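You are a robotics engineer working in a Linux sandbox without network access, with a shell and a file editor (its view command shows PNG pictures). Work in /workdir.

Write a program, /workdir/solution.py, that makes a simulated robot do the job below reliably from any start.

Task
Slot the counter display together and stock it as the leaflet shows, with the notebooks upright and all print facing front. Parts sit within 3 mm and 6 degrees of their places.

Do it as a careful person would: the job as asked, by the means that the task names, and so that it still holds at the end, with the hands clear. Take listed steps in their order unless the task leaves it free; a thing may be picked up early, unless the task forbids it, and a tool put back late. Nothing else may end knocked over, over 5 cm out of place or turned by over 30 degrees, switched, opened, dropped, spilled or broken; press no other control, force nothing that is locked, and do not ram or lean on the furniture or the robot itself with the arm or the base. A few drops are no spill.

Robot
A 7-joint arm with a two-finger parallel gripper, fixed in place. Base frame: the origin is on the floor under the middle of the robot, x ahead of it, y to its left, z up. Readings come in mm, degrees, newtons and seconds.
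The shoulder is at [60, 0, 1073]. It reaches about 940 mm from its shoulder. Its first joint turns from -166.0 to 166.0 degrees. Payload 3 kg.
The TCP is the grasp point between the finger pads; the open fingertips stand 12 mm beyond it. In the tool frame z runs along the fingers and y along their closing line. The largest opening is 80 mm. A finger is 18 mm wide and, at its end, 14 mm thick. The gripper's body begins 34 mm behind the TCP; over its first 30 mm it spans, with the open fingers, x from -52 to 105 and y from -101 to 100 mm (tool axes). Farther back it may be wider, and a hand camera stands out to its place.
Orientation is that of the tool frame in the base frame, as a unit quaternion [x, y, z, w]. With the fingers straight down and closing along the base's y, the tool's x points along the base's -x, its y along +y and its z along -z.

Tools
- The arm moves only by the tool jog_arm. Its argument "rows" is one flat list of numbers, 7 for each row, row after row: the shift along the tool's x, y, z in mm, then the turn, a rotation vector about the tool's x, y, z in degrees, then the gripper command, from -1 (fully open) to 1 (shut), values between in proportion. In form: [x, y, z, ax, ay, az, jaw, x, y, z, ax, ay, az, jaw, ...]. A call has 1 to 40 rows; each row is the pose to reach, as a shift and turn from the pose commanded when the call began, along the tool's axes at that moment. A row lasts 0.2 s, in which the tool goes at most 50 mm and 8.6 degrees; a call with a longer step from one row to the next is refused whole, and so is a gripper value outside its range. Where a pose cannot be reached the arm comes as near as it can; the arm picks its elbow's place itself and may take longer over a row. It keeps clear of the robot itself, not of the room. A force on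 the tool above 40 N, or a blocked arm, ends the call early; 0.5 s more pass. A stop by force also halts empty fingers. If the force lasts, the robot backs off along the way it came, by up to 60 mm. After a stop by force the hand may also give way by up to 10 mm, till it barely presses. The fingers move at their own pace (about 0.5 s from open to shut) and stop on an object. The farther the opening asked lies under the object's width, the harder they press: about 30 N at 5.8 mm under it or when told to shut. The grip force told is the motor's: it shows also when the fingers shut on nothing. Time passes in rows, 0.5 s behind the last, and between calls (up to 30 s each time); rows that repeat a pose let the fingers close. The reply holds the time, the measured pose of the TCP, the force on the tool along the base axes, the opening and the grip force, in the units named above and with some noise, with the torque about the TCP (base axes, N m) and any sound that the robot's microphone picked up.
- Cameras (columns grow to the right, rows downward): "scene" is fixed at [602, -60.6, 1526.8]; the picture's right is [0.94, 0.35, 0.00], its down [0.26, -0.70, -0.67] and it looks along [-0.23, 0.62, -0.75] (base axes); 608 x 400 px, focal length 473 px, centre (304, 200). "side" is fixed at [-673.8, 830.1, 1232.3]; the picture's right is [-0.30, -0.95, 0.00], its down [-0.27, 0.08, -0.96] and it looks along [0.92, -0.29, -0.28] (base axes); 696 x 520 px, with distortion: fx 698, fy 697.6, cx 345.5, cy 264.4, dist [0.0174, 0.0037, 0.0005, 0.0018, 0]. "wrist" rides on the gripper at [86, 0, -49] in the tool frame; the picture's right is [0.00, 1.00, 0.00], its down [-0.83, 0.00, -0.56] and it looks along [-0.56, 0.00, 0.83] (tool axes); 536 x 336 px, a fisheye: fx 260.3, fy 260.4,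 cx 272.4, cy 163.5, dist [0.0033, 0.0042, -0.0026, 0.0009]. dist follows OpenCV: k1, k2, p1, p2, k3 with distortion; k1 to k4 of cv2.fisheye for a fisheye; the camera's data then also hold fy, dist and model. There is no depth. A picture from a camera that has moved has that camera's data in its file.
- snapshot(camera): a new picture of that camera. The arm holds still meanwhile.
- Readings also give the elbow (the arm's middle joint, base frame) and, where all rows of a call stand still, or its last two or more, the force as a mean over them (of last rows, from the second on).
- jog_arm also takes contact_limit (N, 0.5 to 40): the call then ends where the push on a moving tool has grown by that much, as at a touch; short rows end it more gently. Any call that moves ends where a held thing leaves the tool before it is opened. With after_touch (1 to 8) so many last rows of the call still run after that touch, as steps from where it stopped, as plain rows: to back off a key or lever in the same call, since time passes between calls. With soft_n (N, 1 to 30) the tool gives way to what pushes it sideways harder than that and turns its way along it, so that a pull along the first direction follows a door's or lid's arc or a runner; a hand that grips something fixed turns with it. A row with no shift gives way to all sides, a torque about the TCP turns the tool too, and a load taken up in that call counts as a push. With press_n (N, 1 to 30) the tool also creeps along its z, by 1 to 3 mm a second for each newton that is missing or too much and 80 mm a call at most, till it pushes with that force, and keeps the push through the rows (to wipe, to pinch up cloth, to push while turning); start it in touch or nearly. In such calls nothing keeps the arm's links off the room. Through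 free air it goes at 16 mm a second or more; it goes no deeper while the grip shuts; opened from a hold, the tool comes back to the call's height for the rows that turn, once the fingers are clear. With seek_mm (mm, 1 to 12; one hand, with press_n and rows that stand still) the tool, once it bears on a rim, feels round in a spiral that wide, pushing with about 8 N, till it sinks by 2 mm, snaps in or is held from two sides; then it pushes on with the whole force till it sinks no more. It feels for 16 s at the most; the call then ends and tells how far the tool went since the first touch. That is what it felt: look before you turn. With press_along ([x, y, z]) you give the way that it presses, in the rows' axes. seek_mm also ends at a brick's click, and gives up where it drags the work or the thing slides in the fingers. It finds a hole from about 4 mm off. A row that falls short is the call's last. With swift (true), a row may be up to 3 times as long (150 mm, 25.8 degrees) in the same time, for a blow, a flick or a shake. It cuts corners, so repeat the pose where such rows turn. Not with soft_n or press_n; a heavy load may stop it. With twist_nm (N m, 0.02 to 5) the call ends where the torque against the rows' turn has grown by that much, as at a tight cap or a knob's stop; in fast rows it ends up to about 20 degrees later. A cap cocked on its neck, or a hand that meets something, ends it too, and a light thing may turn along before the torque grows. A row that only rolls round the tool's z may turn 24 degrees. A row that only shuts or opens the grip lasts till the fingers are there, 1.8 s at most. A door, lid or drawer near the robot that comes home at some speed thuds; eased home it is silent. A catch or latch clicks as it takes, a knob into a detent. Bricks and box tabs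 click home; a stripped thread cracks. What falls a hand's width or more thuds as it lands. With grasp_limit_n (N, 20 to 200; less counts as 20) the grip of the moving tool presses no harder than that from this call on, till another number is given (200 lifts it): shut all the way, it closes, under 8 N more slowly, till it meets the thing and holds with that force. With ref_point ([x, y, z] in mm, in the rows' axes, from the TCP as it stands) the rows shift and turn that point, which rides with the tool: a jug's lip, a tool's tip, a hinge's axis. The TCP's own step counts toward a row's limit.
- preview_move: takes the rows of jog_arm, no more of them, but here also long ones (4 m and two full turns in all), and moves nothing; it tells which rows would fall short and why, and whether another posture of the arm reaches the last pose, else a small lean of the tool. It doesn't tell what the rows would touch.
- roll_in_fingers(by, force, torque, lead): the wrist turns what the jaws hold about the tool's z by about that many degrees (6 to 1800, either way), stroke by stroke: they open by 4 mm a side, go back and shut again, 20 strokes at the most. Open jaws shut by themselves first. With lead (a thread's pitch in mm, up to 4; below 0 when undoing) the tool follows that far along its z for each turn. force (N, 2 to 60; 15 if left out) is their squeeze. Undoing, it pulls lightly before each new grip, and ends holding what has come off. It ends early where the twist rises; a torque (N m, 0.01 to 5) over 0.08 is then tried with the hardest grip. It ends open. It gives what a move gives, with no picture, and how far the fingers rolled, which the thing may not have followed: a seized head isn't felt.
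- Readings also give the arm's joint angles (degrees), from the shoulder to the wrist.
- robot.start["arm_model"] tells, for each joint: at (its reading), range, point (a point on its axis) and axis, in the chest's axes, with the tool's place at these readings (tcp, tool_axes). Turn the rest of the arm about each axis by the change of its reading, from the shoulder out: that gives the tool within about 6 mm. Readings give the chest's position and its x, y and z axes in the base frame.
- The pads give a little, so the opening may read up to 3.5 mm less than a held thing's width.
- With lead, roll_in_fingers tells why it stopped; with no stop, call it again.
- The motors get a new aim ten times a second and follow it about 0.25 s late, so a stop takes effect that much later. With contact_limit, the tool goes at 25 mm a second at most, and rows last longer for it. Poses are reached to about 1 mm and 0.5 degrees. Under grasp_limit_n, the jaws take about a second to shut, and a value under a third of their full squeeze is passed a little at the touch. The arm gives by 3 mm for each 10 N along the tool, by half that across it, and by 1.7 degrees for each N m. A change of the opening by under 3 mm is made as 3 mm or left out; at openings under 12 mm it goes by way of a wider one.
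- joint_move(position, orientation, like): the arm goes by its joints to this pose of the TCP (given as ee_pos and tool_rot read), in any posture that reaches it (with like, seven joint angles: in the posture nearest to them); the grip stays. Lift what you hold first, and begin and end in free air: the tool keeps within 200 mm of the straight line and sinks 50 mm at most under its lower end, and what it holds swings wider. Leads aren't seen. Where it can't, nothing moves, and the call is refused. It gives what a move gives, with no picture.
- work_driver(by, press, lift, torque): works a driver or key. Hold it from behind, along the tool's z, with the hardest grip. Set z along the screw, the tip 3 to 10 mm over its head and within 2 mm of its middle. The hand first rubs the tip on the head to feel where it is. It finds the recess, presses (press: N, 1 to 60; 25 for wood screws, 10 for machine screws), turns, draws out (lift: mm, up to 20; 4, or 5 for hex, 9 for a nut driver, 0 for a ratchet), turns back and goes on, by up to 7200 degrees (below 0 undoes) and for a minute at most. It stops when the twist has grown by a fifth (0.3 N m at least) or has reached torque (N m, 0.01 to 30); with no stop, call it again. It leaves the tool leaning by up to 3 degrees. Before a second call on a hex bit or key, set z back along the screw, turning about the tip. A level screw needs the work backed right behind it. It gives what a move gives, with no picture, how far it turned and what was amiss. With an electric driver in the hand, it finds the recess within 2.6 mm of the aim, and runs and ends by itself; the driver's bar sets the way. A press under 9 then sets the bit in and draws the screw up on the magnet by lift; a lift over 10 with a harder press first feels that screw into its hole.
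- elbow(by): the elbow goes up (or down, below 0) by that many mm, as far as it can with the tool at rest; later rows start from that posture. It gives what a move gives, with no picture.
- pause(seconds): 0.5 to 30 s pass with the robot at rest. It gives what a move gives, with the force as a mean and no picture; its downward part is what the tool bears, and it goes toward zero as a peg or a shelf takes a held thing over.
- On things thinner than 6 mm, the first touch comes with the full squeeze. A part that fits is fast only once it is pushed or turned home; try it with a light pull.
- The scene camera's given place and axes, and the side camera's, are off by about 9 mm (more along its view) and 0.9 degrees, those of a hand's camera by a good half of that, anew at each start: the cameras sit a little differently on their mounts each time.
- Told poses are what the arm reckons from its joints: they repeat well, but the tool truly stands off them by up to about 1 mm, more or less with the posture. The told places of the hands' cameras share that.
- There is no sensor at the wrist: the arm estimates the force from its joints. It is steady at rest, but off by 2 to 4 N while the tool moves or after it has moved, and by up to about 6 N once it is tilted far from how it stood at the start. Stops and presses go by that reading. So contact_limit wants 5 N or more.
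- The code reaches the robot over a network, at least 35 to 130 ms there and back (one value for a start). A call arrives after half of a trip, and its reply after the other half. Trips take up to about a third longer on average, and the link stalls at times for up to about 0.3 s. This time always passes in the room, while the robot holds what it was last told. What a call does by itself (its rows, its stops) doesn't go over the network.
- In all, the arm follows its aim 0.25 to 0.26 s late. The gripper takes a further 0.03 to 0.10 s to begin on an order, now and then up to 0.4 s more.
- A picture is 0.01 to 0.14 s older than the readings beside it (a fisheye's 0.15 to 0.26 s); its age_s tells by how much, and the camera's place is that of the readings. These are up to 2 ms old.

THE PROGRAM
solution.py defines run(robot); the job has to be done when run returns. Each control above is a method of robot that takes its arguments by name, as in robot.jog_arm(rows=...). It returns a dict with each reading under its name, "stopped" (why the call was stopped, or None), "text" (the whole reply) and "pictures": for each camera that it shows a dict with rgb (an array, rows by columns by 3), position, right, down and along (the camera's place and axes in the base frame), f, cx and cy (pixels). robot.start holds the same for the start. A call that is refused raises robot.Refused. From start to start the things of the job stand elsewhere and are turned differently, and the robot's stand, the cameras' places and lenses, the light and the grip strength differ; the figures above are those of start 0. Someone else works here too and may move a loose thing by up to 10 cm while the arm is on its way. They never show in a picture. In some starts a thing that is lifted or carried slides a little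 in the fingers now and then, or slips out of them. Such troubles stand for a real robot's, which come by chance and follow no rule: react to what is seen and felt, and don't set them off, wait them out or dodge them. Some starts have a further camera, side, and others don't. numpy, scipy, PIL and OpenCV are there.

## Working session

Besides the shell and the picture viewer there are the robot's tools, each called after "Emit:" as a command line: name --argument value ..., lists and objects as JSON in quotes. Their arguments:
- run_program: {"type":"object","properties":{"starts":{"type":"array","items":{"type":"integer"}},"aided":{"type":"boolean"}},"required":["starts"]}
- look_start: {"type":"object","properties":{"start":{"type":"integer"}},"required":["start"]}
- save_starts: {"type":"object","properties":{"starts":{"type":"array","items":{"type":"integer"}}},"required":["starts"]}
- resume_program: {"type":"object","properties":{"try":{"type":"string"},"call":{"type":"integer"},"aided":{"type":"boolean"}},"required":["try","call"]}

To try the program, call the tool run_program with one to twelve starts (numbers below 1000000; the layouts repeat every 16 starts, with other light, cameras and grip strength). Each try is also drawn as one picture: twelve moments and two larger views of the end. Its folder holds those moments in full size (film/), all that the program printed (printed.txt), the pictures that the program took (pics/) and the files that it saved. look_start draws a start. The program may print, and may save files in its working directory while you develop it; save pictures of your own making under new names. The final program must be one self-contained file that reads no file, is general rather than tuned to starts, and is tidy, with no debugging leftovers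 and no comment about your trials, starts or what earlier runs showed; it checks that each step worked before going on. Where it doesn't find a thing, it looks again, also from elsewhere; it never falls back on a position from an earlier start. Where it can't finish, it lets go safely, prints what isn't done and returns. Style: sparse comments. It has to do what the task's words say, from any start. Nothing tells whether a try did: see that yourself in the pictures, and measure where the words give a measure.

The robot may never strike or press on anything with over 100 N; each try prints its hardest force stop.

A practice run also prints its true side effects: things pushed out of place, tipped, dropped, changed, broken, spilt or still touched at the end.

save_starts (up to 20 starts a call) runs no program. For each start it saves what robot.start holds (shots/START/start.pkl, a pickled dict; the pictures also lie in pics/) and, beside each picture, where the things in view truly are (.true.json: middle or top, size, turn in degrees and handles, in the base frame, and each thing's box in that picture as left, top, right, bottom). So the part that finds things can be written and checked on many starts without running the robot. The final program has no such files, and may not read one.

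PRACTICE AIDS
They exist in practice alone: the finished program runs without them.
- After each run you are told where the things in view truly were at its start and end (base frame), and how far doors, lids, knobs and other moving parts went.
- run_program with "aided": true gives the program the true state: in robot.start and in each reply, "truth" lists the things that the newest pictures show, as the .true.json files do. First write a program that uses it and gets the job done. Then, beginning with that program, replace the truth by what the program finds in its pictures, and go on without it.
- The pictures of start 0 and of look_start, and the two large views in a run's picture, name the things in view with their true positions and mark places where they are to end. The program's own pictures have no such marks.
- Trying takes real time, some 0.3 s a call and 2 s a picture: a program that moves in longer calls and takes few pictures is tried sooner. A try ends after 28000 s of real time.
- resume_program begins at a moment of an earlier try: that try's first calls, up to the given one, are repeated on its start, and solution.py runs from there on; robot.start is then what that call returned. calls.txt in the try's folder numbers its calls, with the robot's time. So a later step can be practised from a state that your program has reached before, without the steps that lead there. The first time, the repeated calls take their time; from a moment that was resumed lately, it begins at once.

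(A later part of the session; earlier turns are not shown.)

Emit:
run_program --starts '[126,135,137,144,145,146,147,148,149,150,151,152]' --aided true

```text
start 126: the program ran to its end; ended at 1815 s after 714 calls; force stops 0; side effects: none; picture: runs/040_start126/film.png
truly, at the start (base frame, mm): display plinth middle [322.0, 447.0, 766.0], turned -139.0 degrees; side board middle [404.0, 233.0, 807.0], turned -34.0 degrees; side board middle [500.0, 168.0, 807.0], turned -34.0 degrees; low cross board middle [124.0, 641.0, 772.0], turned -50.0 degrees; medium cross board middle [166.0, 676.0, 785.0], turned -50.0 degrees; tall cross board middle [212.0, 715.0, 798.0], turned -50.0 degrees; divider middle [482.0, 246.0, 800.0], turned -34.0 degrees; display notebook middle [600.0, 318.0, 811.0], turned -34.0 degrees; display notebook middle [469.0, 328.0, 811.0], turned -34.0 degrees; display notebook middle [563.0, 264.0, 811.0], turned -34.0 degrees; display notebook middle [505.0, 382.0, 811.0], turned -34.0 degrees; header sign middle [259.0, 755.0, 870.0], turned -50.0 degrees; book holder middle [502.0, 275.0, 752.0], turned -34.0 degrees
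truly, at the end (base frame, mm): display plinth middle [322.0, 446.0, 766.0], turned -139.0 degrees; side board middle [380.0, 514.0, 807.0], turned -49.0 degrees; side board middle [244.0, 395.0, 807.0], turned -49.0 degrees; low cross board middle [302.0, 468.0, 786.0], turned 41.0 degrees; medium cross board middle [317.0, 715.0, 784.0], turned -41.0 degrees; tall cross board middle [336.0, 743.0, 798.0], turned -41.0 degrees; divider middle [482.0, 246.0, 800.0], turned -34.0 degrees; display notebook middle [600.0, 318.0, 811.0], turned -34.0 degrees; display notebook middle [469.0, 328.0, 811.0], turned -34.0 degrees; display notebook middle [563.0, 264.0, 811.0], turned -34.0 degrees; display notebook middle [505.0, 382.0, 811.0], turned -34.0 degrees; header sign middle [374.0, 787.0, 870.0], turned -41.0 degrees; board holder middle [318.0, 722.0, 760.0], turned -41.0 degrees; leaflet middle [654.0, 675.0, 873.0], turned -48.0 degrees
Stopped: the medium cross board does not stand up
Not done: medium cross board, tall cross board, divider, green notebook, red notebook, blue notebook, black notebook, header
medium cross board end 714 calls 178 pictures 1815.40 s; real 2065.15 cpu 467.82

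start 135: the program ran to its end; ended at 1800 s after 747 calls; force stops 0; side effects: none; picture: runs/040_start135/film.png
truly, at the start (base frame, mm): display plinth middle [448.0, 466.0, 766.0], turned 36.0 degrees; side board middle [541.0, 271.0, 807.0], turned -30.0 degrees; side board middle [642.0, 213.0, 807.0], turned -30.0 degrees; low cross board middle [160.0, 683.0, 772.0], turned -70.0 degrees; medium cross board middle [211.0, 702.0, 785.0], turned -70.0 degrees; tall cross board middle [268.0, 723.0, 798.0], turned -70.0 degrees; divider middle [619.0, 290.0, 800.0], turned -30.0 degrees; display notebook middle [730.0, 370.0, 811.0], turned -30.0 degrees; display notebook middle [599.0, 370.0, 811.0], turned -30.0 degrees; display notebook middle [698.0, 314.0, 811.0], turned -30.0 degrees; display notebook middle [631.0, 427.0, 811.0], turned -30.0 degrees; header sign middle [326.0, 744.0, 870.0], turned -70.0 degrees; board holder middle [244.0, 714.0, 760.0], turned -70.0 degrees
truly, at the end (base frame, mm): display plinth middle [467.0, 488.0, 766.0], turned 35.0 degrees; side board middle [401.0, 425.0, 807.0], turned 125.0 degrees; side board middle [548.0, 529.0, 807.0], turned 125.0 degrees; low cross board middle [485.0, 463.0, 786.0], turned -145.0 degrees; medium cross board middle [475.0, 477.0, 799.0], turned 35.0 degrees; tall cross board middle [465.0, 491.0, 812.0], turned 35.0 degrees; divider middle [475.0, 477.0, 834.0], turned 125.0 degrees; display notebook middle [443.0, 445.0, 825.0], turned 35.0 degrees; display notebook middle [516.0, 497.0, 825.0], turned 35.0 degrees; display notebook middle [433.0, 458.0, 855.0], turned 35.0 degrees; display notebook middle [507.0, 510.0, 855.0], turned 35.0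 degrees; header sign middle [450.0, 512.0, 870.0], turned 35.0 degrees; book holder middle [638.0, 321.0, 752.0], turned -30.0 degrees; leaflet middle [731.0, 694.0, 873.0], turned -49.0 degrees
header end 747 calls 146 pictures 1799.90 s; real 2430.86 cpu 238.65

start 137: the program ran to its end; ended at 800 s after 338 calls; force stops 0; side effects: none; picture: runs/040_start137/film.png
truly, at the start (base frame, mm): display plinth middle [332.0, 398.0, 766.0], turned -148.0 degrees; side board middle [483.0, 264.0, 807.0], turned -75.0 degrees; side board middle [512.0, 152.0, 807.0], turned -75.0 degrees; low cross board middle [55.0, 584.0, 772.0], turned -55.0 degrees; medium cross board middle [100.0, 615.0, 785.0], turned -55.0 degrees; tall cross board middle [150.0, 649.0, 798.0], turned -55.0 degrees; divider middle [551.0, 222.0, 800.0], turned -75.0 degrees; display notebook middle [686.0, 198.0, 811.0], turned -75.0 degrees; display notebook middle [594.0, 292.0, 811.0], turned -75.0 degrees; display notebook middle [623.0, 182.0, 811.0], turned -75.0 degrees; display notebook middle [657.0, 308.0, 811.0], turned -75.0 degrees; header sign middle [200.0, 684.0, 870.0], turned -55.0 degrees; book holder middle [585.0, 230.0, 752.0], turned -75.0 degrees; leaflet middle [516.0, 724.0, 873.0], turned -35.0 degrees
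truly, at the end (base frame, mm): display plinth middle [352.0, 363.0, 766.0], turned -129.0 degrees; side board middle [398.0, 442.0, 807.0], turned -39.0 degrees; side board middle [286.0, 301.0, 807.0], turned -39.0 degrees; low cross board middle [329.0, 382.0, 786.0], turned -129.0 degrees; medium cross board middle [342.0, 371.0, 799.0], turned 51.0 degrees; tall cross board middle [183.0, 501.0, 766.0], turned -62.0 degrees; divider middle [546.0, 220.0, 800.0], turned -76.0 degrees; display notebook middle [681.0, 196.0, 811.0], turned -75.0 degrees; display notebook middle [590.0, 290.0, 811.0], turned -76.0 degrees; display notebook middle [618.0, 180.0, 811.0], turned -75.0 degrees; display notebook middle [653.0, 306.0, 811.0], turned -76.0 degrees; header sign middle [193.0, 620.0, 870.0], turned -55.0 degrees; board holder middle [122.0, 571.0, 760.0], turned -55.0 degrees; leaflet middle [516.0, 724.0, 873.0], turned -35.0 degrees
Stopped: the tall cross board has fallen where the fingers cannot take it
Not done: tall cross board, divider, green notebook, red notebook, blue notebook, black notebook, header
tall cross board end 338 calls 74 pictures 800.10 s; real 1365.81 cpu 291.39

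start 144: the program ran to its end; ended at 1390 s after 606 calls; force stops 0; side effects: none; picture: runs/040_start144/film.png
truly, at the start (base frame, mm): display plinth middle [444.0, 518.0, 766.0], turned 45.0 degrees; side board middle [485.0, 350.0, 807.0], turned -66.0 degrees; side board middle [533.0, 244.0, 807.0], turned -66.0 degrees; low cross board middle [279.0, 619.0, 772.0], turned -16.0 degrees; medium cross board middle [294.0, 672.0, 785.0], turned -16.0 degrees; tall cross board middle [311.0, 730.0, 798.0], turned -16.0 degrees; divider middle [559.0, 319.0, 800.0], turned -66.0 degrees; display notebook middle [696.0, 318.0, 811.0], turned -66.0 degrees; display notebook middle [591.0, 396.0, 811.0], turned -66.0 degrees; display notebook middle [637.0, 292.0, 811.0], turned -66.0 degrees; display notebook middle [650.0, 422.0, 811.0], turned -66.0 degrees; header sign middle [327.0, 789.0, 870.0], turned -16.0 degrees; book holder middle [591.0, 334.0, 752.0], turned -66.0 degrees
truly, at the end (base frame, mm): display plinth middle [443.0, 517.0, 766.0], turned 45.0 degrees; side board middle [388.0, 444.0, 807.0], turned 135.0 degrees; side board middle [516.0, 571.0, 807.0], turned 135.0 degrees; low cross board middle [464.0, 496.0, 786.0], turned 45.0 degrees; medium cross board middle [452.0, 507.0, 799.0], turned 45.0 degrees; tall cross board middle [440.0, 520.0, 812.0], turned 45.0 degrees; divider middle [452.0, 508.0, 834.0], turned 135.0 degrees; display notebook middle [426.0, 469.0, 825.0], turned 45.0 degrees; display notebook middle [489.0, 532.0, 825.0], turned 45.0 degrees; display notebook middle [414.0, 482.0, 855.0], turned 44.0 degrees; display notebook middle [477.0, 545.0, 855.0], turned 45.0 degrees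; header sign middle [422.0, 539.0, 870.0], turned 45.0 degrees; board holder middle [302.0, 706.0, 760.0], turned -16.0 degrees
header end 606 calls 121 pictures 1389.90 s; real 1930.97 cpu 155.72

start 145: the program ran to its end; ended at 595 s after 266 calls; force stops 0; side effects: none; picture: runs/040_start145/film.png
truly, at the start (base frame, mm): display plinth middle [445.0, 381.0, 766.0], turned 32.0 degrees; side board middle [495.0, 183.0, 807.0], turned -54.0 degrees; side board middle [563.0, 89.0, 807.0], turned -54.0 degrees; low cross board middle [120.0, 580.0, 772.0], turned -56.0 degrees; medium cross board middle [165.0, 611.0, 785.0], turned -56.0 degrees; tall cross board middle [215.0, 645.0, 798.0], turned -56.0 degrees; divider middle [573.0, 168.0, 800.0], turned -54.0 degrees; display notebook middle [708.0, 195.0, 811.0], turned -54.0 degrees; display notebook middle [589.0, 249.0, 811.0], turned -54.0 degrees; display notebook middle [656.0, 157.0, 811.0], turned -54.0 degrees; display notebook middle [642.0, 287.0, 811.0], turned -54.0 degrees; header sign middle [266.0, 679.0, 870.0], turned -56.0 degrees; board holder middle [194.0, 631.0, 760.0], turned -56.0 degrees; leaflet middle [625.0, 674.0, 873.0], turned -46.0 degrees; book holder middle [602.0, 188.0, 752.0], turned -54.0 degrees
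truly, at the end (base frame, mm): display plinth middle [442.0, 379.0, 766.0], turned 32.0 degrees; side board middle [373.0, 320.0, 807.0], turned 122.0 degrees; side board middle [578.0, 211.0, 807.0], turned -35.0 degrees; low cross board middle [120.0, 580.0, 772.0], turned -56.0 degrees; medium cross board middle [165.0, 611.0, 785.0], turned -56.0 degrees; tall cross board middle [215.0, 645.0, 798.0], turned -56.0 degrees; divider middle [594.0, 189.0, 801.0], turned -36.0 degrees; display notebook middle [716.0, 259.0, 811.0], turned -35.0 degrees; display notebook middle [585.0, 273.0, 811.0], turned -35.0 degrees; display notebook middle [678.0, 206.0, 811.0], turned -35.0 degrees; display notebook middle [623.0, 326.0, 811.0], turned -35.0 degrees; header sign middle [266.0, 679.0, 870.0], turned -56.0 degrees; book holder middle [616.0, 219.0, 752.0], turned -36.0 degrees
Stopped: the side board was missed
Not done: side board, low cross board, medium cross board, tall cross board, divider, green notebook, red notebook, blue notebook, black notebook, header
side board end 266 calls 68 pictures 594.80 s; real 638.88 cpu 58.49

start 146: the program ran to its end; ended at 241 s after 98 calls; force stops 0; side effects: display side0 on the floor; picture: runs/040_start146/film.png
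truly, at the start (base frame, mm): display plinth middle [665.0, 171.0, 766.0], turned -77.0 degrees; side board middle [576.0, -45.0, 807.0], turned -106.0 degrees; side board middle [544.0, -157.0, 807.0], turned -106.0 degrees; low cross board middle [612.0, 435.0, 772.0], turned -94.0 degrees; medium cross board middle [667.0, 431.0, 785.0], turned -94.0 degrees; tall cross board middle [727.0, 427.0, 798.0], turned -94.0 degrees; divider middle [613.0, -116.0, 800.0], turned -106.0 degrees; display notebook middle [717.0, -206.0, 811.0], turned -106.0 degrees; display notebook middle [686.0, -78.0, 811.0], turned -106.0 degrees; display notebook middle [655.0, -188.0, 811.0], turned -106.0 degrees; display notebook middle [749.0, -96.0, 811.0], turned -106.0 degrees; header sign middle [788.0, 422.0, 870.0], turned -94.0 degrees; book holder middle [647.0, -126.0, 752.0], turned -106.0 degrees
truly, at the end (base frame, mm): display plinth middle [665.0, 171.0, 766.0], turned -77.0 degrees; side board middle [604.0, 186.0, 2.0], turned -72.0 degrees; side board middle [544.0, -157.0, 807.0], turned -106.0 degrees; low cross board middle [612.0, 435.0, 772.0], turned -94.0 degrees; medium cross board middle [667.0, 431.0, 785.0], turned -94.0 degrees; tall cross board middle [727.0, 427.0, 798.0], turned -94.0 degrees; divider middle [613.0, -116.0, 800.0], turned -106.0 degrees; display notebook middle [717.0, -206.0, 811.0], turned -106.0 degrees; display notebook middle [686.0, -78.0, 811.0], turned -106.0 degrees; display notebook middle [655.0, -188.0, 811.0], turned -106.0 degrees; display notebook middle [749.0, -96.0, 811.0], turned -106.0 degrees; header sign middle [788.0, 422.0, 870.0], turned -94.0 degrees; board holder middle [702.0, 428.0, 760.0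], turned -94.0 degrees; leaflet middle [1038.0, 202.0, 873.0], turned -97.0 degrees
Stopped: the side board has fallen and is nowhere to be seen
Not done: side board, side board, low cross board, medium cross board, tall cross board, divider, green notebook, red notebook, blue notebook, black notebook, header
side board end 98 calls 29 pictures 240.90 s; real 304.89 cpu 65.06

start 147: the program ran to its end; ended at 775 s after 335 calls; force stops 0; side effects: none; picture: runs/040_start147/film.png
truly, at the start (base frame, mm): display plinth middle [556.0, 527.0, 766.0], turned 120.0 degrees; side board middle [619.0, 272.0, 807.0], turned -42.0 degrees; side board middle [704.0, 193.0, 807.0], turned -42.0 degrees; low cross board middle [290.0, 637.0, 772.0], turned -16.0 degrees; medium cross board middle [304.0, 690.0, 785.0], turned -16.0 degrees; tall cross board middle [320.0, 747.0, 798.0], turned -16.0 degrees; divider middle [698.0, 273.0, 800.0], turned -42.0 degrees; display notebook middle [825.0, 327.0, 811.0], turned -42.0 degrees; display notebook middle [697.0, 356.0, 811.0], turned -42.0 degrees; display notebook middle [781.0, 279.0, 811.0], turned -42.0 degrees; display notebook middle [740.0, 404.0, 811.0], turned -42.0 degrees; header sign middle [337.0, 807.0, 870.0], turned -16.0 degrees; board holder middle [314.0, 723.0, 760.0], turned -16.0 degrees
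truly, at the end (base frame, mm): display plinth middle [538.0, 508.0, 766.0], turned 121.0 degrees; side board middle [595.0, 438.0, 807.0], turned -150.0 degrees; side board middle [503.0, 593.0, 807.0], turned -150.0 degrees; low cross board middle [564.0, 524.0, 786.0], turned 121.0 degrees; medium cross board middle [549.0, 515.0, 799.0], turned 121.0 degrees; tall cross board middle [534.0, 507.0, 812.0], turned 121.0 degrees; divider middle [549.0, 515.0, 834.0], turned -150.0 degrees; display notebook middle [823.0, 353.0, 769.0], turned -39.0 degrees; display notebook middle [535.0, 556.0, 825.0], turned 121.0 degrees; display notebook middle [742.0, 261.0, 811.0], turned -42.0 degrees; display notebook middle [700.0, 385.0, 811.0], turned -42.0 degrees; header sign middle [323.0, 764.0, 870.0], turned -15.0 degrees; board holder middle [300.0, 681.0, 760.0], turned -15.0 degrees
Stopped: the red notebook has fallen where the fingers cannot take it
Not done: red notebook, blue notebook, black notebook, header
red notebook end 335 calls 67 pictures 775.40 s; real 1406.29 cpu 282.38

start 148: the program ran to its end; ended at 1766 s after 635 calls; force stops 0; side effects: none; picture: runs/040_start148/film.png
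truly, at the start (base frame, mm): display plinth middle [352.0, 520.0, 766.0], turned -138.0 degrees; side board middle [506.0, 305.0, 807.0], turned -53.0 degrees; side board middle [576.0, 213.0, 807.0], turned -53.0 degrees; low cross board middle [82.0, 663.0, 772.0], turned -50.0 degrees; medium cross board middle [125.0, 698.0, 785.0], turned -50.0 degrees; tall cross board middle [171.0, 736.0, 798.0], turned -50.0 degrees; divider middle [585.0, 292.0, 800.0], turned -53.0 degrees; display notebook middle [719.0, 322.0, 811.0], turned -53.0 degrees; display notebook middle [599.0, 374.0, 811.0], turned -53.0 degrees; display notebook middle [667.0, 283.0, 811.0], turned -53.0 degrees; display notebook middle [650.0, 413.0, 811.0], turned -53.0 degrees; header sign middle [218.0, 776.0, 870.0], turned -50.0 degrees; book holder middle [613.0, 313.0, 752.0], turned -53.0 degrees
truly, at the end (base frame, mm): display plinth middle [351.0, 520.0, 766.0], turned -138.0 degrees; side board middle [409.0, 590.0, 807.0], turned -48.0 degrees; side board middle [276.0, 469.0, 807.0], turned -48.0 degrees; low cross board middle [331.0, 542.0, 786.0], turned -138.0 degrees; medium cross board middle [195.0, 717.0, 784.0], turned -41.0 degrees; tall cross board middle [208.0, 751.0, 798.0], turned -41.0 degrees; divider middle [584.0, 291.0, 800.0], turned -53.0 degrees; display notebook middle [718.0, 321.0, 811.0], turned -53.0 degrees; display notebook middle [597.0, 372.0, 811.0], turned -53.0 degrees; display notebook middle [666.0, 281.0, 811.0], turned -53.0 degrees; display notebook middle [649.0, 412.0, 811.0], turned -53.0 degrees; header sign middle [246.0, 796.0, 870.0], turned -41.0 degrees; board holder middle [190.0, 731.0, 760.0], turned -41.0 degrees
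Stopped: the medium cross board does not stand up
Not done: medium cross board, tall cross board, divider, green notebook, red notebook, blue notebook, black notebook, header
medium cross board end 635 calls 157 pictures 1766.20 s; real 2144.83 cpu 569.76

start 149: the program ran to its end; ended at 305 s after 128 calls; force stops 0; side effects: display side1 on the floor; picture: runs/040_start149/film.png
truly, at the start (base frame, mm): display plinth middle [433.0, 454.0, 766.0], turned -129.0 degrees; side board middle [475.0, 166.0, 807.0], turned -45.0 degrees; side board middle [557.0, 84.0, 807.0], turned -45.0 degrees; low cross board middle [155.0, 600.0, 772.0], turned -9.0 degrees; medium cross board middle [164.0, 655.0, 785.0], turned -9.0 degrees; tall cross board middle [173.0, 714.0, 798.0], turned -9.0 degrees; divider middle [555.0, 164.0, 800.0], turned -45.0 degrees; display notebook middle [683.0, 212.0, 811.0], turned -45.0 degrees; display notebook middle [556.0, 246.0, 811.0], turned -45.0 degrees; display notebook middle [637.0, 166.0, 811.0], turned -45.0 degrees; display notebook middle [602.0, 293.0, 811.0], turned -45.0 degrees; header sign middle [182.0, 775.0, 870.0], turned -9.0 degrees; board holder middle [169.0, 689.0, 760.0], turned -9.0 degrees
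truly, at the end (base frame, mm): display plinth middle [434.0, 456.0, 766.0], turned -129.0 degrees; side board middle [481.0, 534.0, 807.0], turned -39.0 degrees; side board middle [376.0, -116.0, 2.0], turned 93.0 degrees; low cross board middle [155.0, 600.0, 772.0], turned -9.0 degrees; medium cross board middle [164.0, 655.0, 785.0], turned -9.0 degrees; tall cross board middle [173.0, 714.0, 798.0], turned -9.0 degrees; divider middle [555.0, 164.0, 800.0], turned -45.0 degrees; display notebook middle [683.0, 212.0, 811.0], turned -45.0 degrees; display notebook middle [557.0, 246.0, 811.0], turned -45.0 degrees; display notebook middle [637.0, 166.0, 811.0], turned -45.0 degrees; display notebook middle [602.0, 293.0, 811.0], turned -45.0 degrees; header sign middle [182.0, 775.0, 870.0], turned -9.0 degrees; book holder middle [579.0, 189.0, 752.0], turned -45.0 degrees
Stopped: the side board has fallen and is nowhere to be seen
Not done: side board, low cross board, medium cross board, tall cross board, divider, green notebook, red notebook, blue notebook, black notebook, header
side board end 128 calls 34 pictures 304.70 s; real 384.74 cpu 65.39

start 150: the program ran to its end; ended at 1220 s after 531 calls; force stops 0; side effects: none; picture: runs/040_start150/film.png
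truly, at the start (base frame, mm): display plinth middle [435.0, 553.0, 766.0], turned -97.0 degrees; side board middle [528.0, 344.0, 807.0], turned -40.0 degrees; side board middle [617.0, 270.0, 807.0], turned -40.0 degrees; low cross board middle [184.0, 687.0, 772.0], turned -29.0 degrees; medium cross board middle [211.0, 735.0, 785.0], turned -29.0 degrees; tall cross board middle [240.0, 788.0, 798.0], turned -29.0 degrees; divider middle [608.0, 349.0, 800.0], turned -40.0 degrees; display notebook middle [731.0, 409.0, 811.0], turned -40.0 degrees; display notebook middle [602.0, 432.0, 811.0], turned -40.0 degrees; display notebook middle [690.0, 359.0, 811.0], turned -40.0 degrees; display notebook middle [644.0, 482.0, 811.0], turned -40.0 degrees; header sign middle [269.0, 841.0, 870.0], turned -29.0 degrees
truly, at the end (base frame, mm): display plinth middle [381.0, 477.0, 766.0], turned -97.0 degrees; side board middle [379.0, 568.0, 807.0], turned -7.0 degrees; side board middle [356.0, 389.0, 807.0], turned -7.0 degrees; low cross board middle [351.0, 481.0, 786.0], turned -97.0 degrees; medium cross board middle [367.0, 479.0, 799.0], turned -97.0 degrees; tall cross board middle [384.0, 477.0, 812.0], turned -97.0 degrees; divider middle [367.0, 479.0, 834.0], turned -7.0 degrees; display notebook middle [365.0, 524.0, 825.0], turned -97.0 degrees; display notebook middle [353.0, 434.0, 825.0], turned -97.0 degrees; display notebook middle [381.0, 522.0, 855.0], turned -97.0 degrees; display notebook middle [371.0, 432.0, 855.0], turned -97.0 degrees; header sign middle [405.0, 474.0, 870.0], turned -97.0 degrees; board holder middle [228.0, 766.0, 760.0], turned -29.0 degrees
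header end 531 calls 106 pictures 1219.90 s; real 2031.64 cpu 307.34

start 151: the program ran to its end; ended at 1232 s after 519 calls; force stops 0; side effects: none; picture: runs/040_start151/film.png
truly, at the start (base frame, mm): display plinth middle [448.0, 466.0, 766.0], turned 36.0 degrees; side board middle [541.0, 271.0, 807.0], turned -30.0 degrees; side board middle [642.0, 213.0, 807.0], turned -30.0 degrees; low cross board middle [160.0, 683.0, 772.0], turned -70.0 degrees; medium cross board middle [211.0, 702.0, 785.0], turned -70.0 degrees; tall cross board middle [268.0, 723.0, 798.0], turned -70.0 degrees; divider middle [619.0, 290.0, 800.0], turned -30.0 degrees; display notebook middle [730.0, 370.0, 811.0], turned -30.0 degrees; display notebook middle [599.0, 370.0, 811.0], turned -30.0 degrees; display notebook middle [698.0, 314.0, 811.0], turned -30.0 degrees; display notebook middle [631.0, 427.0, 811.0], turned -30.0 degrees; header sign middle [326.0, 744.0, 870.0], turned -70.0 degrees; book holder middle [636.0, 320.0, 752.0], turned -30.0 degrees
truly, at the end (base frame, mm): display plinth middle [448.0, 466.0, 766.0], turned 36.0 degrees; side board middle [382.0, 403.0, 807.0], turned 126.0 degrees; side board middle [528.0, 508.0, 807.0], turned 126.0 degrees; low cross board middle [465.0, 442.0, 786.0], turned 36.0 degrees; medium cross board middle [455.0, 455.0, 799.0], turned -144.0 degrees; tall cross board middle [445.0, 469.0, 812.0], turned 36.0 degrees; divider middle [455.0, 455.0, 834.0], turned 126.0 degrees; display notebook middle [423.0, 421.0, 825.0], turned 36.0 degrees; display notebook middle [496.0, 475.0, 825.0], turned 36.0 degrees; display notebook middle [415.0, 437.0, 855.0], turned 37.0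 degrees; display notebook middle [487.0, 489.0, 855.0], turned 36.0 degrees; header sign middle [432.0, 488.0, 870.0], turned 36.0 degrees; board holder middle [244.0, 713.0, 760.0], turned -70.0 degrees
header end 519 calls 110 pictures 1231.60 s; real 1698.64 cpu 176.35

start 152: the program ran to its end; ended at 865 s after 366 calls; force stops 0; side effects: none; picture: runs/040_start152/film.png
truly, at the start (base frame, mm): display plinth middle [316.0, 534.0, 766.0], turned 51.0 degrees; side board middle [310.0, 296.0, 807.0], turned -45.0 degrees; side board middle [393.0, 214.0, 807.0], turned -45.0 degrees; low cross board middle [68.0, 645.0, 772.0], turned -37.0 degrees; medium cross board middle [101.0, 689.0, 785.0], turned -37.0 degrees; tall cross board middle [137.0, 737.0, 798.0], turned -37.0 degrees; divider middle [390.0, 294.0, 800.0], turned -45.0 degrees; display notebook middle [519.0, 342.0, 811.0], turned -45.0 degrees; display notebook middle [392.0, 377.0, 811.0], turned -45.0 degrees; display notebook middle [473.0, 296.0, 811.0], turned -45.0 degrees; display notebook middle [438.0, 423.0, 811.0], turned -45.0 degrees; header sign middle [173.0, 787.0, 870.0], turned -37.0 degrees; book holder middle [415.0, 319.0, 752.0], turned -45.0 degrees; board holder middle [122.0, 717.0, 760.0], turned -37.0 degrees
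truly, at the end (base frame, mm): display plinth middle [315.0, 532.0, 766.0], turned 51.0 degrees; side board middle [269.0, 454.0, 807.0], turned 141.0 degrees; side board middle [382.0, 594.0, 807.0], turned 141.0 degrees; low cross board middle [339.0, 513.0, 786.0], turned 51.0 degrees; medium cross board middle [326.0, 524.0, 799.0], turned -129.0 degrees; tall cross board middle [312.0, 535.0, 812.0], turned -129.0 degrees; divider middle [326.0, 524.0, 834.0], turned 141.0 degrees; display notebook middle [304.0, 484.0, 825.0], turned 51.0 degrees; display notebook middle [360.0, 554.0, 825.0], turned 52.0 degrees; display notebook middle [290.0, 494.0, 855.0], turned 51.0 degrees; display notebook middle [347.0, 565.0, 855.0], turned 52.0 degrees; header sign middle [293.0, 550.0, 870.0], turned 52.0 degrees; board holder middle [121.0, 718.0, 760.0], turned -37.0 degrees
header end 366 calls 76 pictures 864.60 s; real 1258.03 cpu 119.32
```

```bash
cd /workdir/dev; F='^choose\|^fit\|^look\|^travel\|^way\|^elbow\|^slid \|^insert\|^toe\|^hover\|^seated\|^stop stopped in row [0-9]*: the force'; echo "### 145"; grep -v "$F" ../runs/040_start145/notes.txt | tac | awk '{print} /X drop/{n++} n>=1{exit}' | tac | cut -c1-170 | head -44; F="$F"'\|^track\|^TRUTH\|^close\|^find\|^part'; for s in 126 148; do echo "#### $s"; grep -v "$F" ../runs/040_start$s/notes.txt | tac | awk '{print} /X drop/{n++} n>=1{exit}' | tac | cut -c1-130 | head -24; done
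```

```text
### 145
X drop side board [579.60 187.00 1011.90] shot 14
trouble the side board has slipped out of the fingers
===== side board 136.40
track plinth [-0.16 0.47 0.36] 0.81 211 [0.75 0.84]
track book holder [1.06 0.11 0.07] 0.81 1385 [0.77 0.21 0.93 0.93 0.93 0.82]
loose 0.89 0.79 [-0.05 0.30 0.95] [565.71 189.79 806.29]
plan ready None [-0.05 0.30 0.95]
track plinth [0.14 -0.72 -0.67] 0.85 315 [0.88 0.76]
track book holder [-0.34 0.11 0.12] 0.88 952 [0.74 0.56 0.94 0.98 0.94 0.91]
track board holder [0.03 1.56 0.16] 0.81 340 [0.85 0.82 0.75 0.84 0.37]
close 0.86
missed 11.10
trouble the side board was missed
===== side board 192.70
TRUTH 20 book holder off [-2.20 5.70 -0.00] tilt 0; divider off [-1.30 3.90 0.40] tilt 4; green notebook off [-3.70 2.90 -0.50] tilt 0; blue notebook off [-2.60 9.20 -0.5
track plinth [-0.11 0.36 0.11] 0.84 239 [0.82 0.83]
track book holder [-1.81 4.37 2.49] 0.72 1161 [0.66 0.85 0.94 0.63 0.95 0.51]
expected 0.80 [-0.07 2.35 -0.62 -1.42 0.83 2.01]
plan ready None [-0.05 0.28 0.96]
TRUTH 24 book holder off [-0.40 1.30 -0.00] tilt 0; divider off [-0.90 0.50 0.50] tilt 4; green notebook off [0.40 1.10 -0.50] tilt 0; blue notebook off [0.50 1.90 -0.50]
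track plinth [-0.26 -0.69 -0.04] 0.84 320 [0.87 0.77]
track book holder [0.13 0.99 0.78] 0.86 989 [0.72 0.49 0.94 0.97 0.93 0.90]
track board holder [0.85 0.07 0.04] 0.82 320 [0.84 0.80 0.89 0.74 0.00]
TRUTH 25 red notebook off [1.00 0.70 -0.50] tilt 0
close 0.87
missed 10.50
trouble the side board was missed
===== side board 242.50
TRUTH 26 book holder off [-3.20 6.50 0.00] tilt 0; divider off [-1.70 6.20 0.30] tilt 4; green notebook off [-4.80 1.90 -0.50] tilt 0; blue notebook off [-4.20 10.00 -0.5
track plinth [0.10 -0.01 0.02] 0.83 249 [0.82 0.81]
track book holder [-2.70 4.19 3.24] 0.71 1175 [0.62 0.82 0.88 0.81 0.55 0.59]
track book holder [-2.68 4.96 4.10] 0.83 1172 [0.77 0.79 0.89 0.85 0.96 0.79]
expected 0.79 [0.63 2.05 -0.29 -1.25 0.32 1.89]
plan ready None [-0.05 0.26 0.97]
TRUTH 30 book holder off [-0.50 1.50 0.00] tilt 0; divider off [-1.10 1.20 0.50] tilt 4; green notebook off [0.80 0.90 -0.50] tilt 0; blue notebook off [0.00 1.30 -0.50] 
track plinth [-0.15 -0.02 -0.09] 0.81 329 [0.87 0.70]
track book holder [0.22 0.47 0.27] 0.86 951 [0.70 0.29 0.93 0.96 0.93 0.90]
track board holder [-0.22 0.16 0.01] 0.78 317 [0.78 0.75 0.81 0.31 0.00]
close 0.87
missed 9.90
trouble the side board was missed
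===== side board 293.30
TRUTH 32 book holder off [-2.90 6.00 0.00] tilt 0; divider off [-2.00 4.00 0.40] tilt 4; green notebook off [-4.70 2.20 -0.50] tilt 0; blue notebook off [-3.70 8.10 -0.50
track plinth [0.26 0.29 0.07] 0.79 247 [0.75 0.81]
#### 126
X drop medium cross board [184.10 653.60 985.90] shot 58
trouble the medium cross board has slipped out of the fingers
===== medium cross board 570.90
loose 1.46 0.94 [-0.00 0.84 0.54] [187.87 695.70 783.62]
plan slide [-0.00 0.84 0.54] [187.87 695.70 785.12] [0.00 14.20 37.00 69.28 69.28 -69.28]
expected 0.39 [3.94 -0.20 6.90 -1.79 0.10 0.02]
loose 1.43 0.94 [-0.00 0.84 0.55] [197.48 692.21 783.19]
plan slide [-0.00 0.84 0.55] [197.48 692.21 784.69] [0.00 14.20 37.00 69.28 69.28 -69.28]
expected 0.29 [-0.82 8.04 9.15 5.03 -0.35 3.78]
loose 1.44 0.94 [-0.00 0.83 0.55] [210.82 685.30 783.39]
plan slide [-0.00 0.83 0.55] [210.82 685.30 784.89] [0.00 14.20 37.00 69.28 69.28 -69.28]
expected 0.71 [9.39 3.24 1.90 3.62 2.82 0.22]
loose 1.44 0.94 [-0.00 0.84 0.54] [227.61 678.13 783.51]
plan slide [-0.00 0.84 0.54] [227.61 678.13 785.01] [0.00 14.20 37.00 69.28 69.28 -69.28]
expected 0.93 [0.81 -0.03 7.12 0.39 3.09 0.54]
plan slide [-0.00 0.84 0.54] [250.05 664.58 784.59] [0.00 14.20 37.00 69.28 69.28 -69.28]
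expected 0.24 [-6.16 4.91 3.79 7.99 3.76 -5.96]
loose 1.44 0.94 [-0.00 0.84 0.54] [246.88 677.03 783.38]
plan slide [-0.00 0.84 0.54] [246.88 677.03 784.88] [0.00 14.20 37.00 69.28 69.28 -69.28]
expected 0.25 [-6.06 4.32 2.86 8.02 4.02 -6.42]
loose 1.44 0.94 [-0.00 0.84 0.54] [242.46 688.42 783.74]
plan slide [-0.00 0.84 0.54] [242.46 688.42 785.24] [0.00 14.20 37.00 69.28 69.28 -69.28]
expected 0.27 [-3.60 0.38 -1.09 10.73 1.02 -2.10]
loose 1.43 0.93 [-0.00 0.84 0.54] [239.36 700.00 783.32]
#### 148
X drop medium cross board [143.20 674.30 928.70] shot 34
trouble the medium cross board has slipped out of the fingers
===== medium cross board 329.80
loose 1.44 0.96 [-0.00 0.83 0.56] [147.60 715.19 783.74]
edge [-0.00 -0.60 0.00 0.00 0.00 -0.13] 392.73 134.98
plan slide [-0.00 0.83 0.56] [147.60 715.19 783.74] [0.00 14.20 37.00 69.28 69.28 -69.28]
expected 0.76 [12.29 3.38 0.78 5.63 1.76 0.13]
plan slide [-0.01 0.88 0.48] [155.97 703.84 781.33] [0.00 14.20 37.00 69.28 69.28 -69.28]
expected 0.25 [3.24 -1.70 9.91 2.22 0.13 0.27]
loose 1.42 0.96 [-0.00 0.84 0.55] [172.79 706.06 783.61]
plan slide [-0.00 0.84 0.55] [172.79 706.06 783.61] [0.00 14.20 37.00 69.28 69.28 -69.28]
expected 0.35 [1.75 -0.42 9.99 -0.82 0.10 0.54]
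loose 1.41 0.96 [-0.00 0.84 0.55] [185.65 703.68 783.45]
plan slide [-0.00 0.84 0.55] [185.65 703.68 783.45] [0.00 14.20 37.00 69.28 69.28 -69.28]
expected 0.44 [2.36 -0.33 7.55 0.26 0.50 0.17]
loose 1.41 0.96 [-0.00 0.84 0.55] [196.05 701.07 783.47]
plan slide [-0.00 0.84 0.55] [196.05 701.07 783.47] [0.00 14.20 37.00 69.28 69.28 -69.28]
expected 0.96 [11.58 -0.10 9.30 0.21 1.84 -0.12]
plan slide [-0.00 0.84 0.54] [211.92 695.66 782.95] [0.00 14.20 37.00 69.28 69.28 -69.28]
expected 0.96 [10.38 -0.04 7.94 0.01 2.44 0.34]
plan slide [-0.00 0.84 0.54] [228.39 689.52 784.89] [0.00 14.20 37.00 69.28 69.28 -69.28]
expected 0.36 [3.01 3.04 1.35 10.40 0.63 0.07]
loose 1.41 0.95 [-0.00 0.84 0.55] [238.54 688.75 783.50]
plan slide [-0.00 0.84 0.55] [238.54 688.75 783.50] [0.00 14.20 37.00 69.28 69.28 -69.28]
```

```bash
cd /workdir; ls; ls dev; wc -l dev/p*.py; ls -d runs/* 2>/dev/null | tail -5
```

```text
dev
pics
runs
shots
solution.py
start0
tmp
all8.sh
build.py
ed.py
fits.pkl
hooks.txt
k1.py
layouts.txt
lib.py
lint.py
mkres.py
o1.txt
o2.txt
p1_geo.py
p2_vis.py
p3_find.py
p3_loose.py
p4_arm.py
p5_job.py
p6_rescue.py
p7_run.py
resume.txt
s14.pkl
s14b.pkl
show.py
summ.py
t1.py
t10.py
t11.py
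t12.py
t13.py
t14.py
t15.py
t16.py
t17.py
t2.py
t20.py
t21.py
t22.py
t23.py
t24.py
t25.py
t26.py
t27.py
t28.py
t29.py
t3.py
t30.py
t31.py
t32.py
t33.py
t34.py
t35.py
t36.py
t4.py
t40.py
t41.py
t42.py
t43.py
t44.py
t45.py
t46.py
t5.py
t6.py
t7.py
t8.py
t9.py
top.py
x1.txt
x2.txt
x3.txt
x4.txt
x5.txt
x6.txt
x7.txt
x8.txt
x8a.txt
x8b.txt
x9.txt
   312 dev/p1_geo.py
   197 dev/p2_vis.py
   137 dev/p3_find.py
   242 dev/p3_loose.py
   231 dev/p4_arm.py
   584 dev/p5_job.py
   530 dev/p6_rescue.py
    62 dev/p7_run.py
  2295 total
runs/040_start148
runs/040_start149
runs/040_start150
runs/040_start151
runs/040_start152
```

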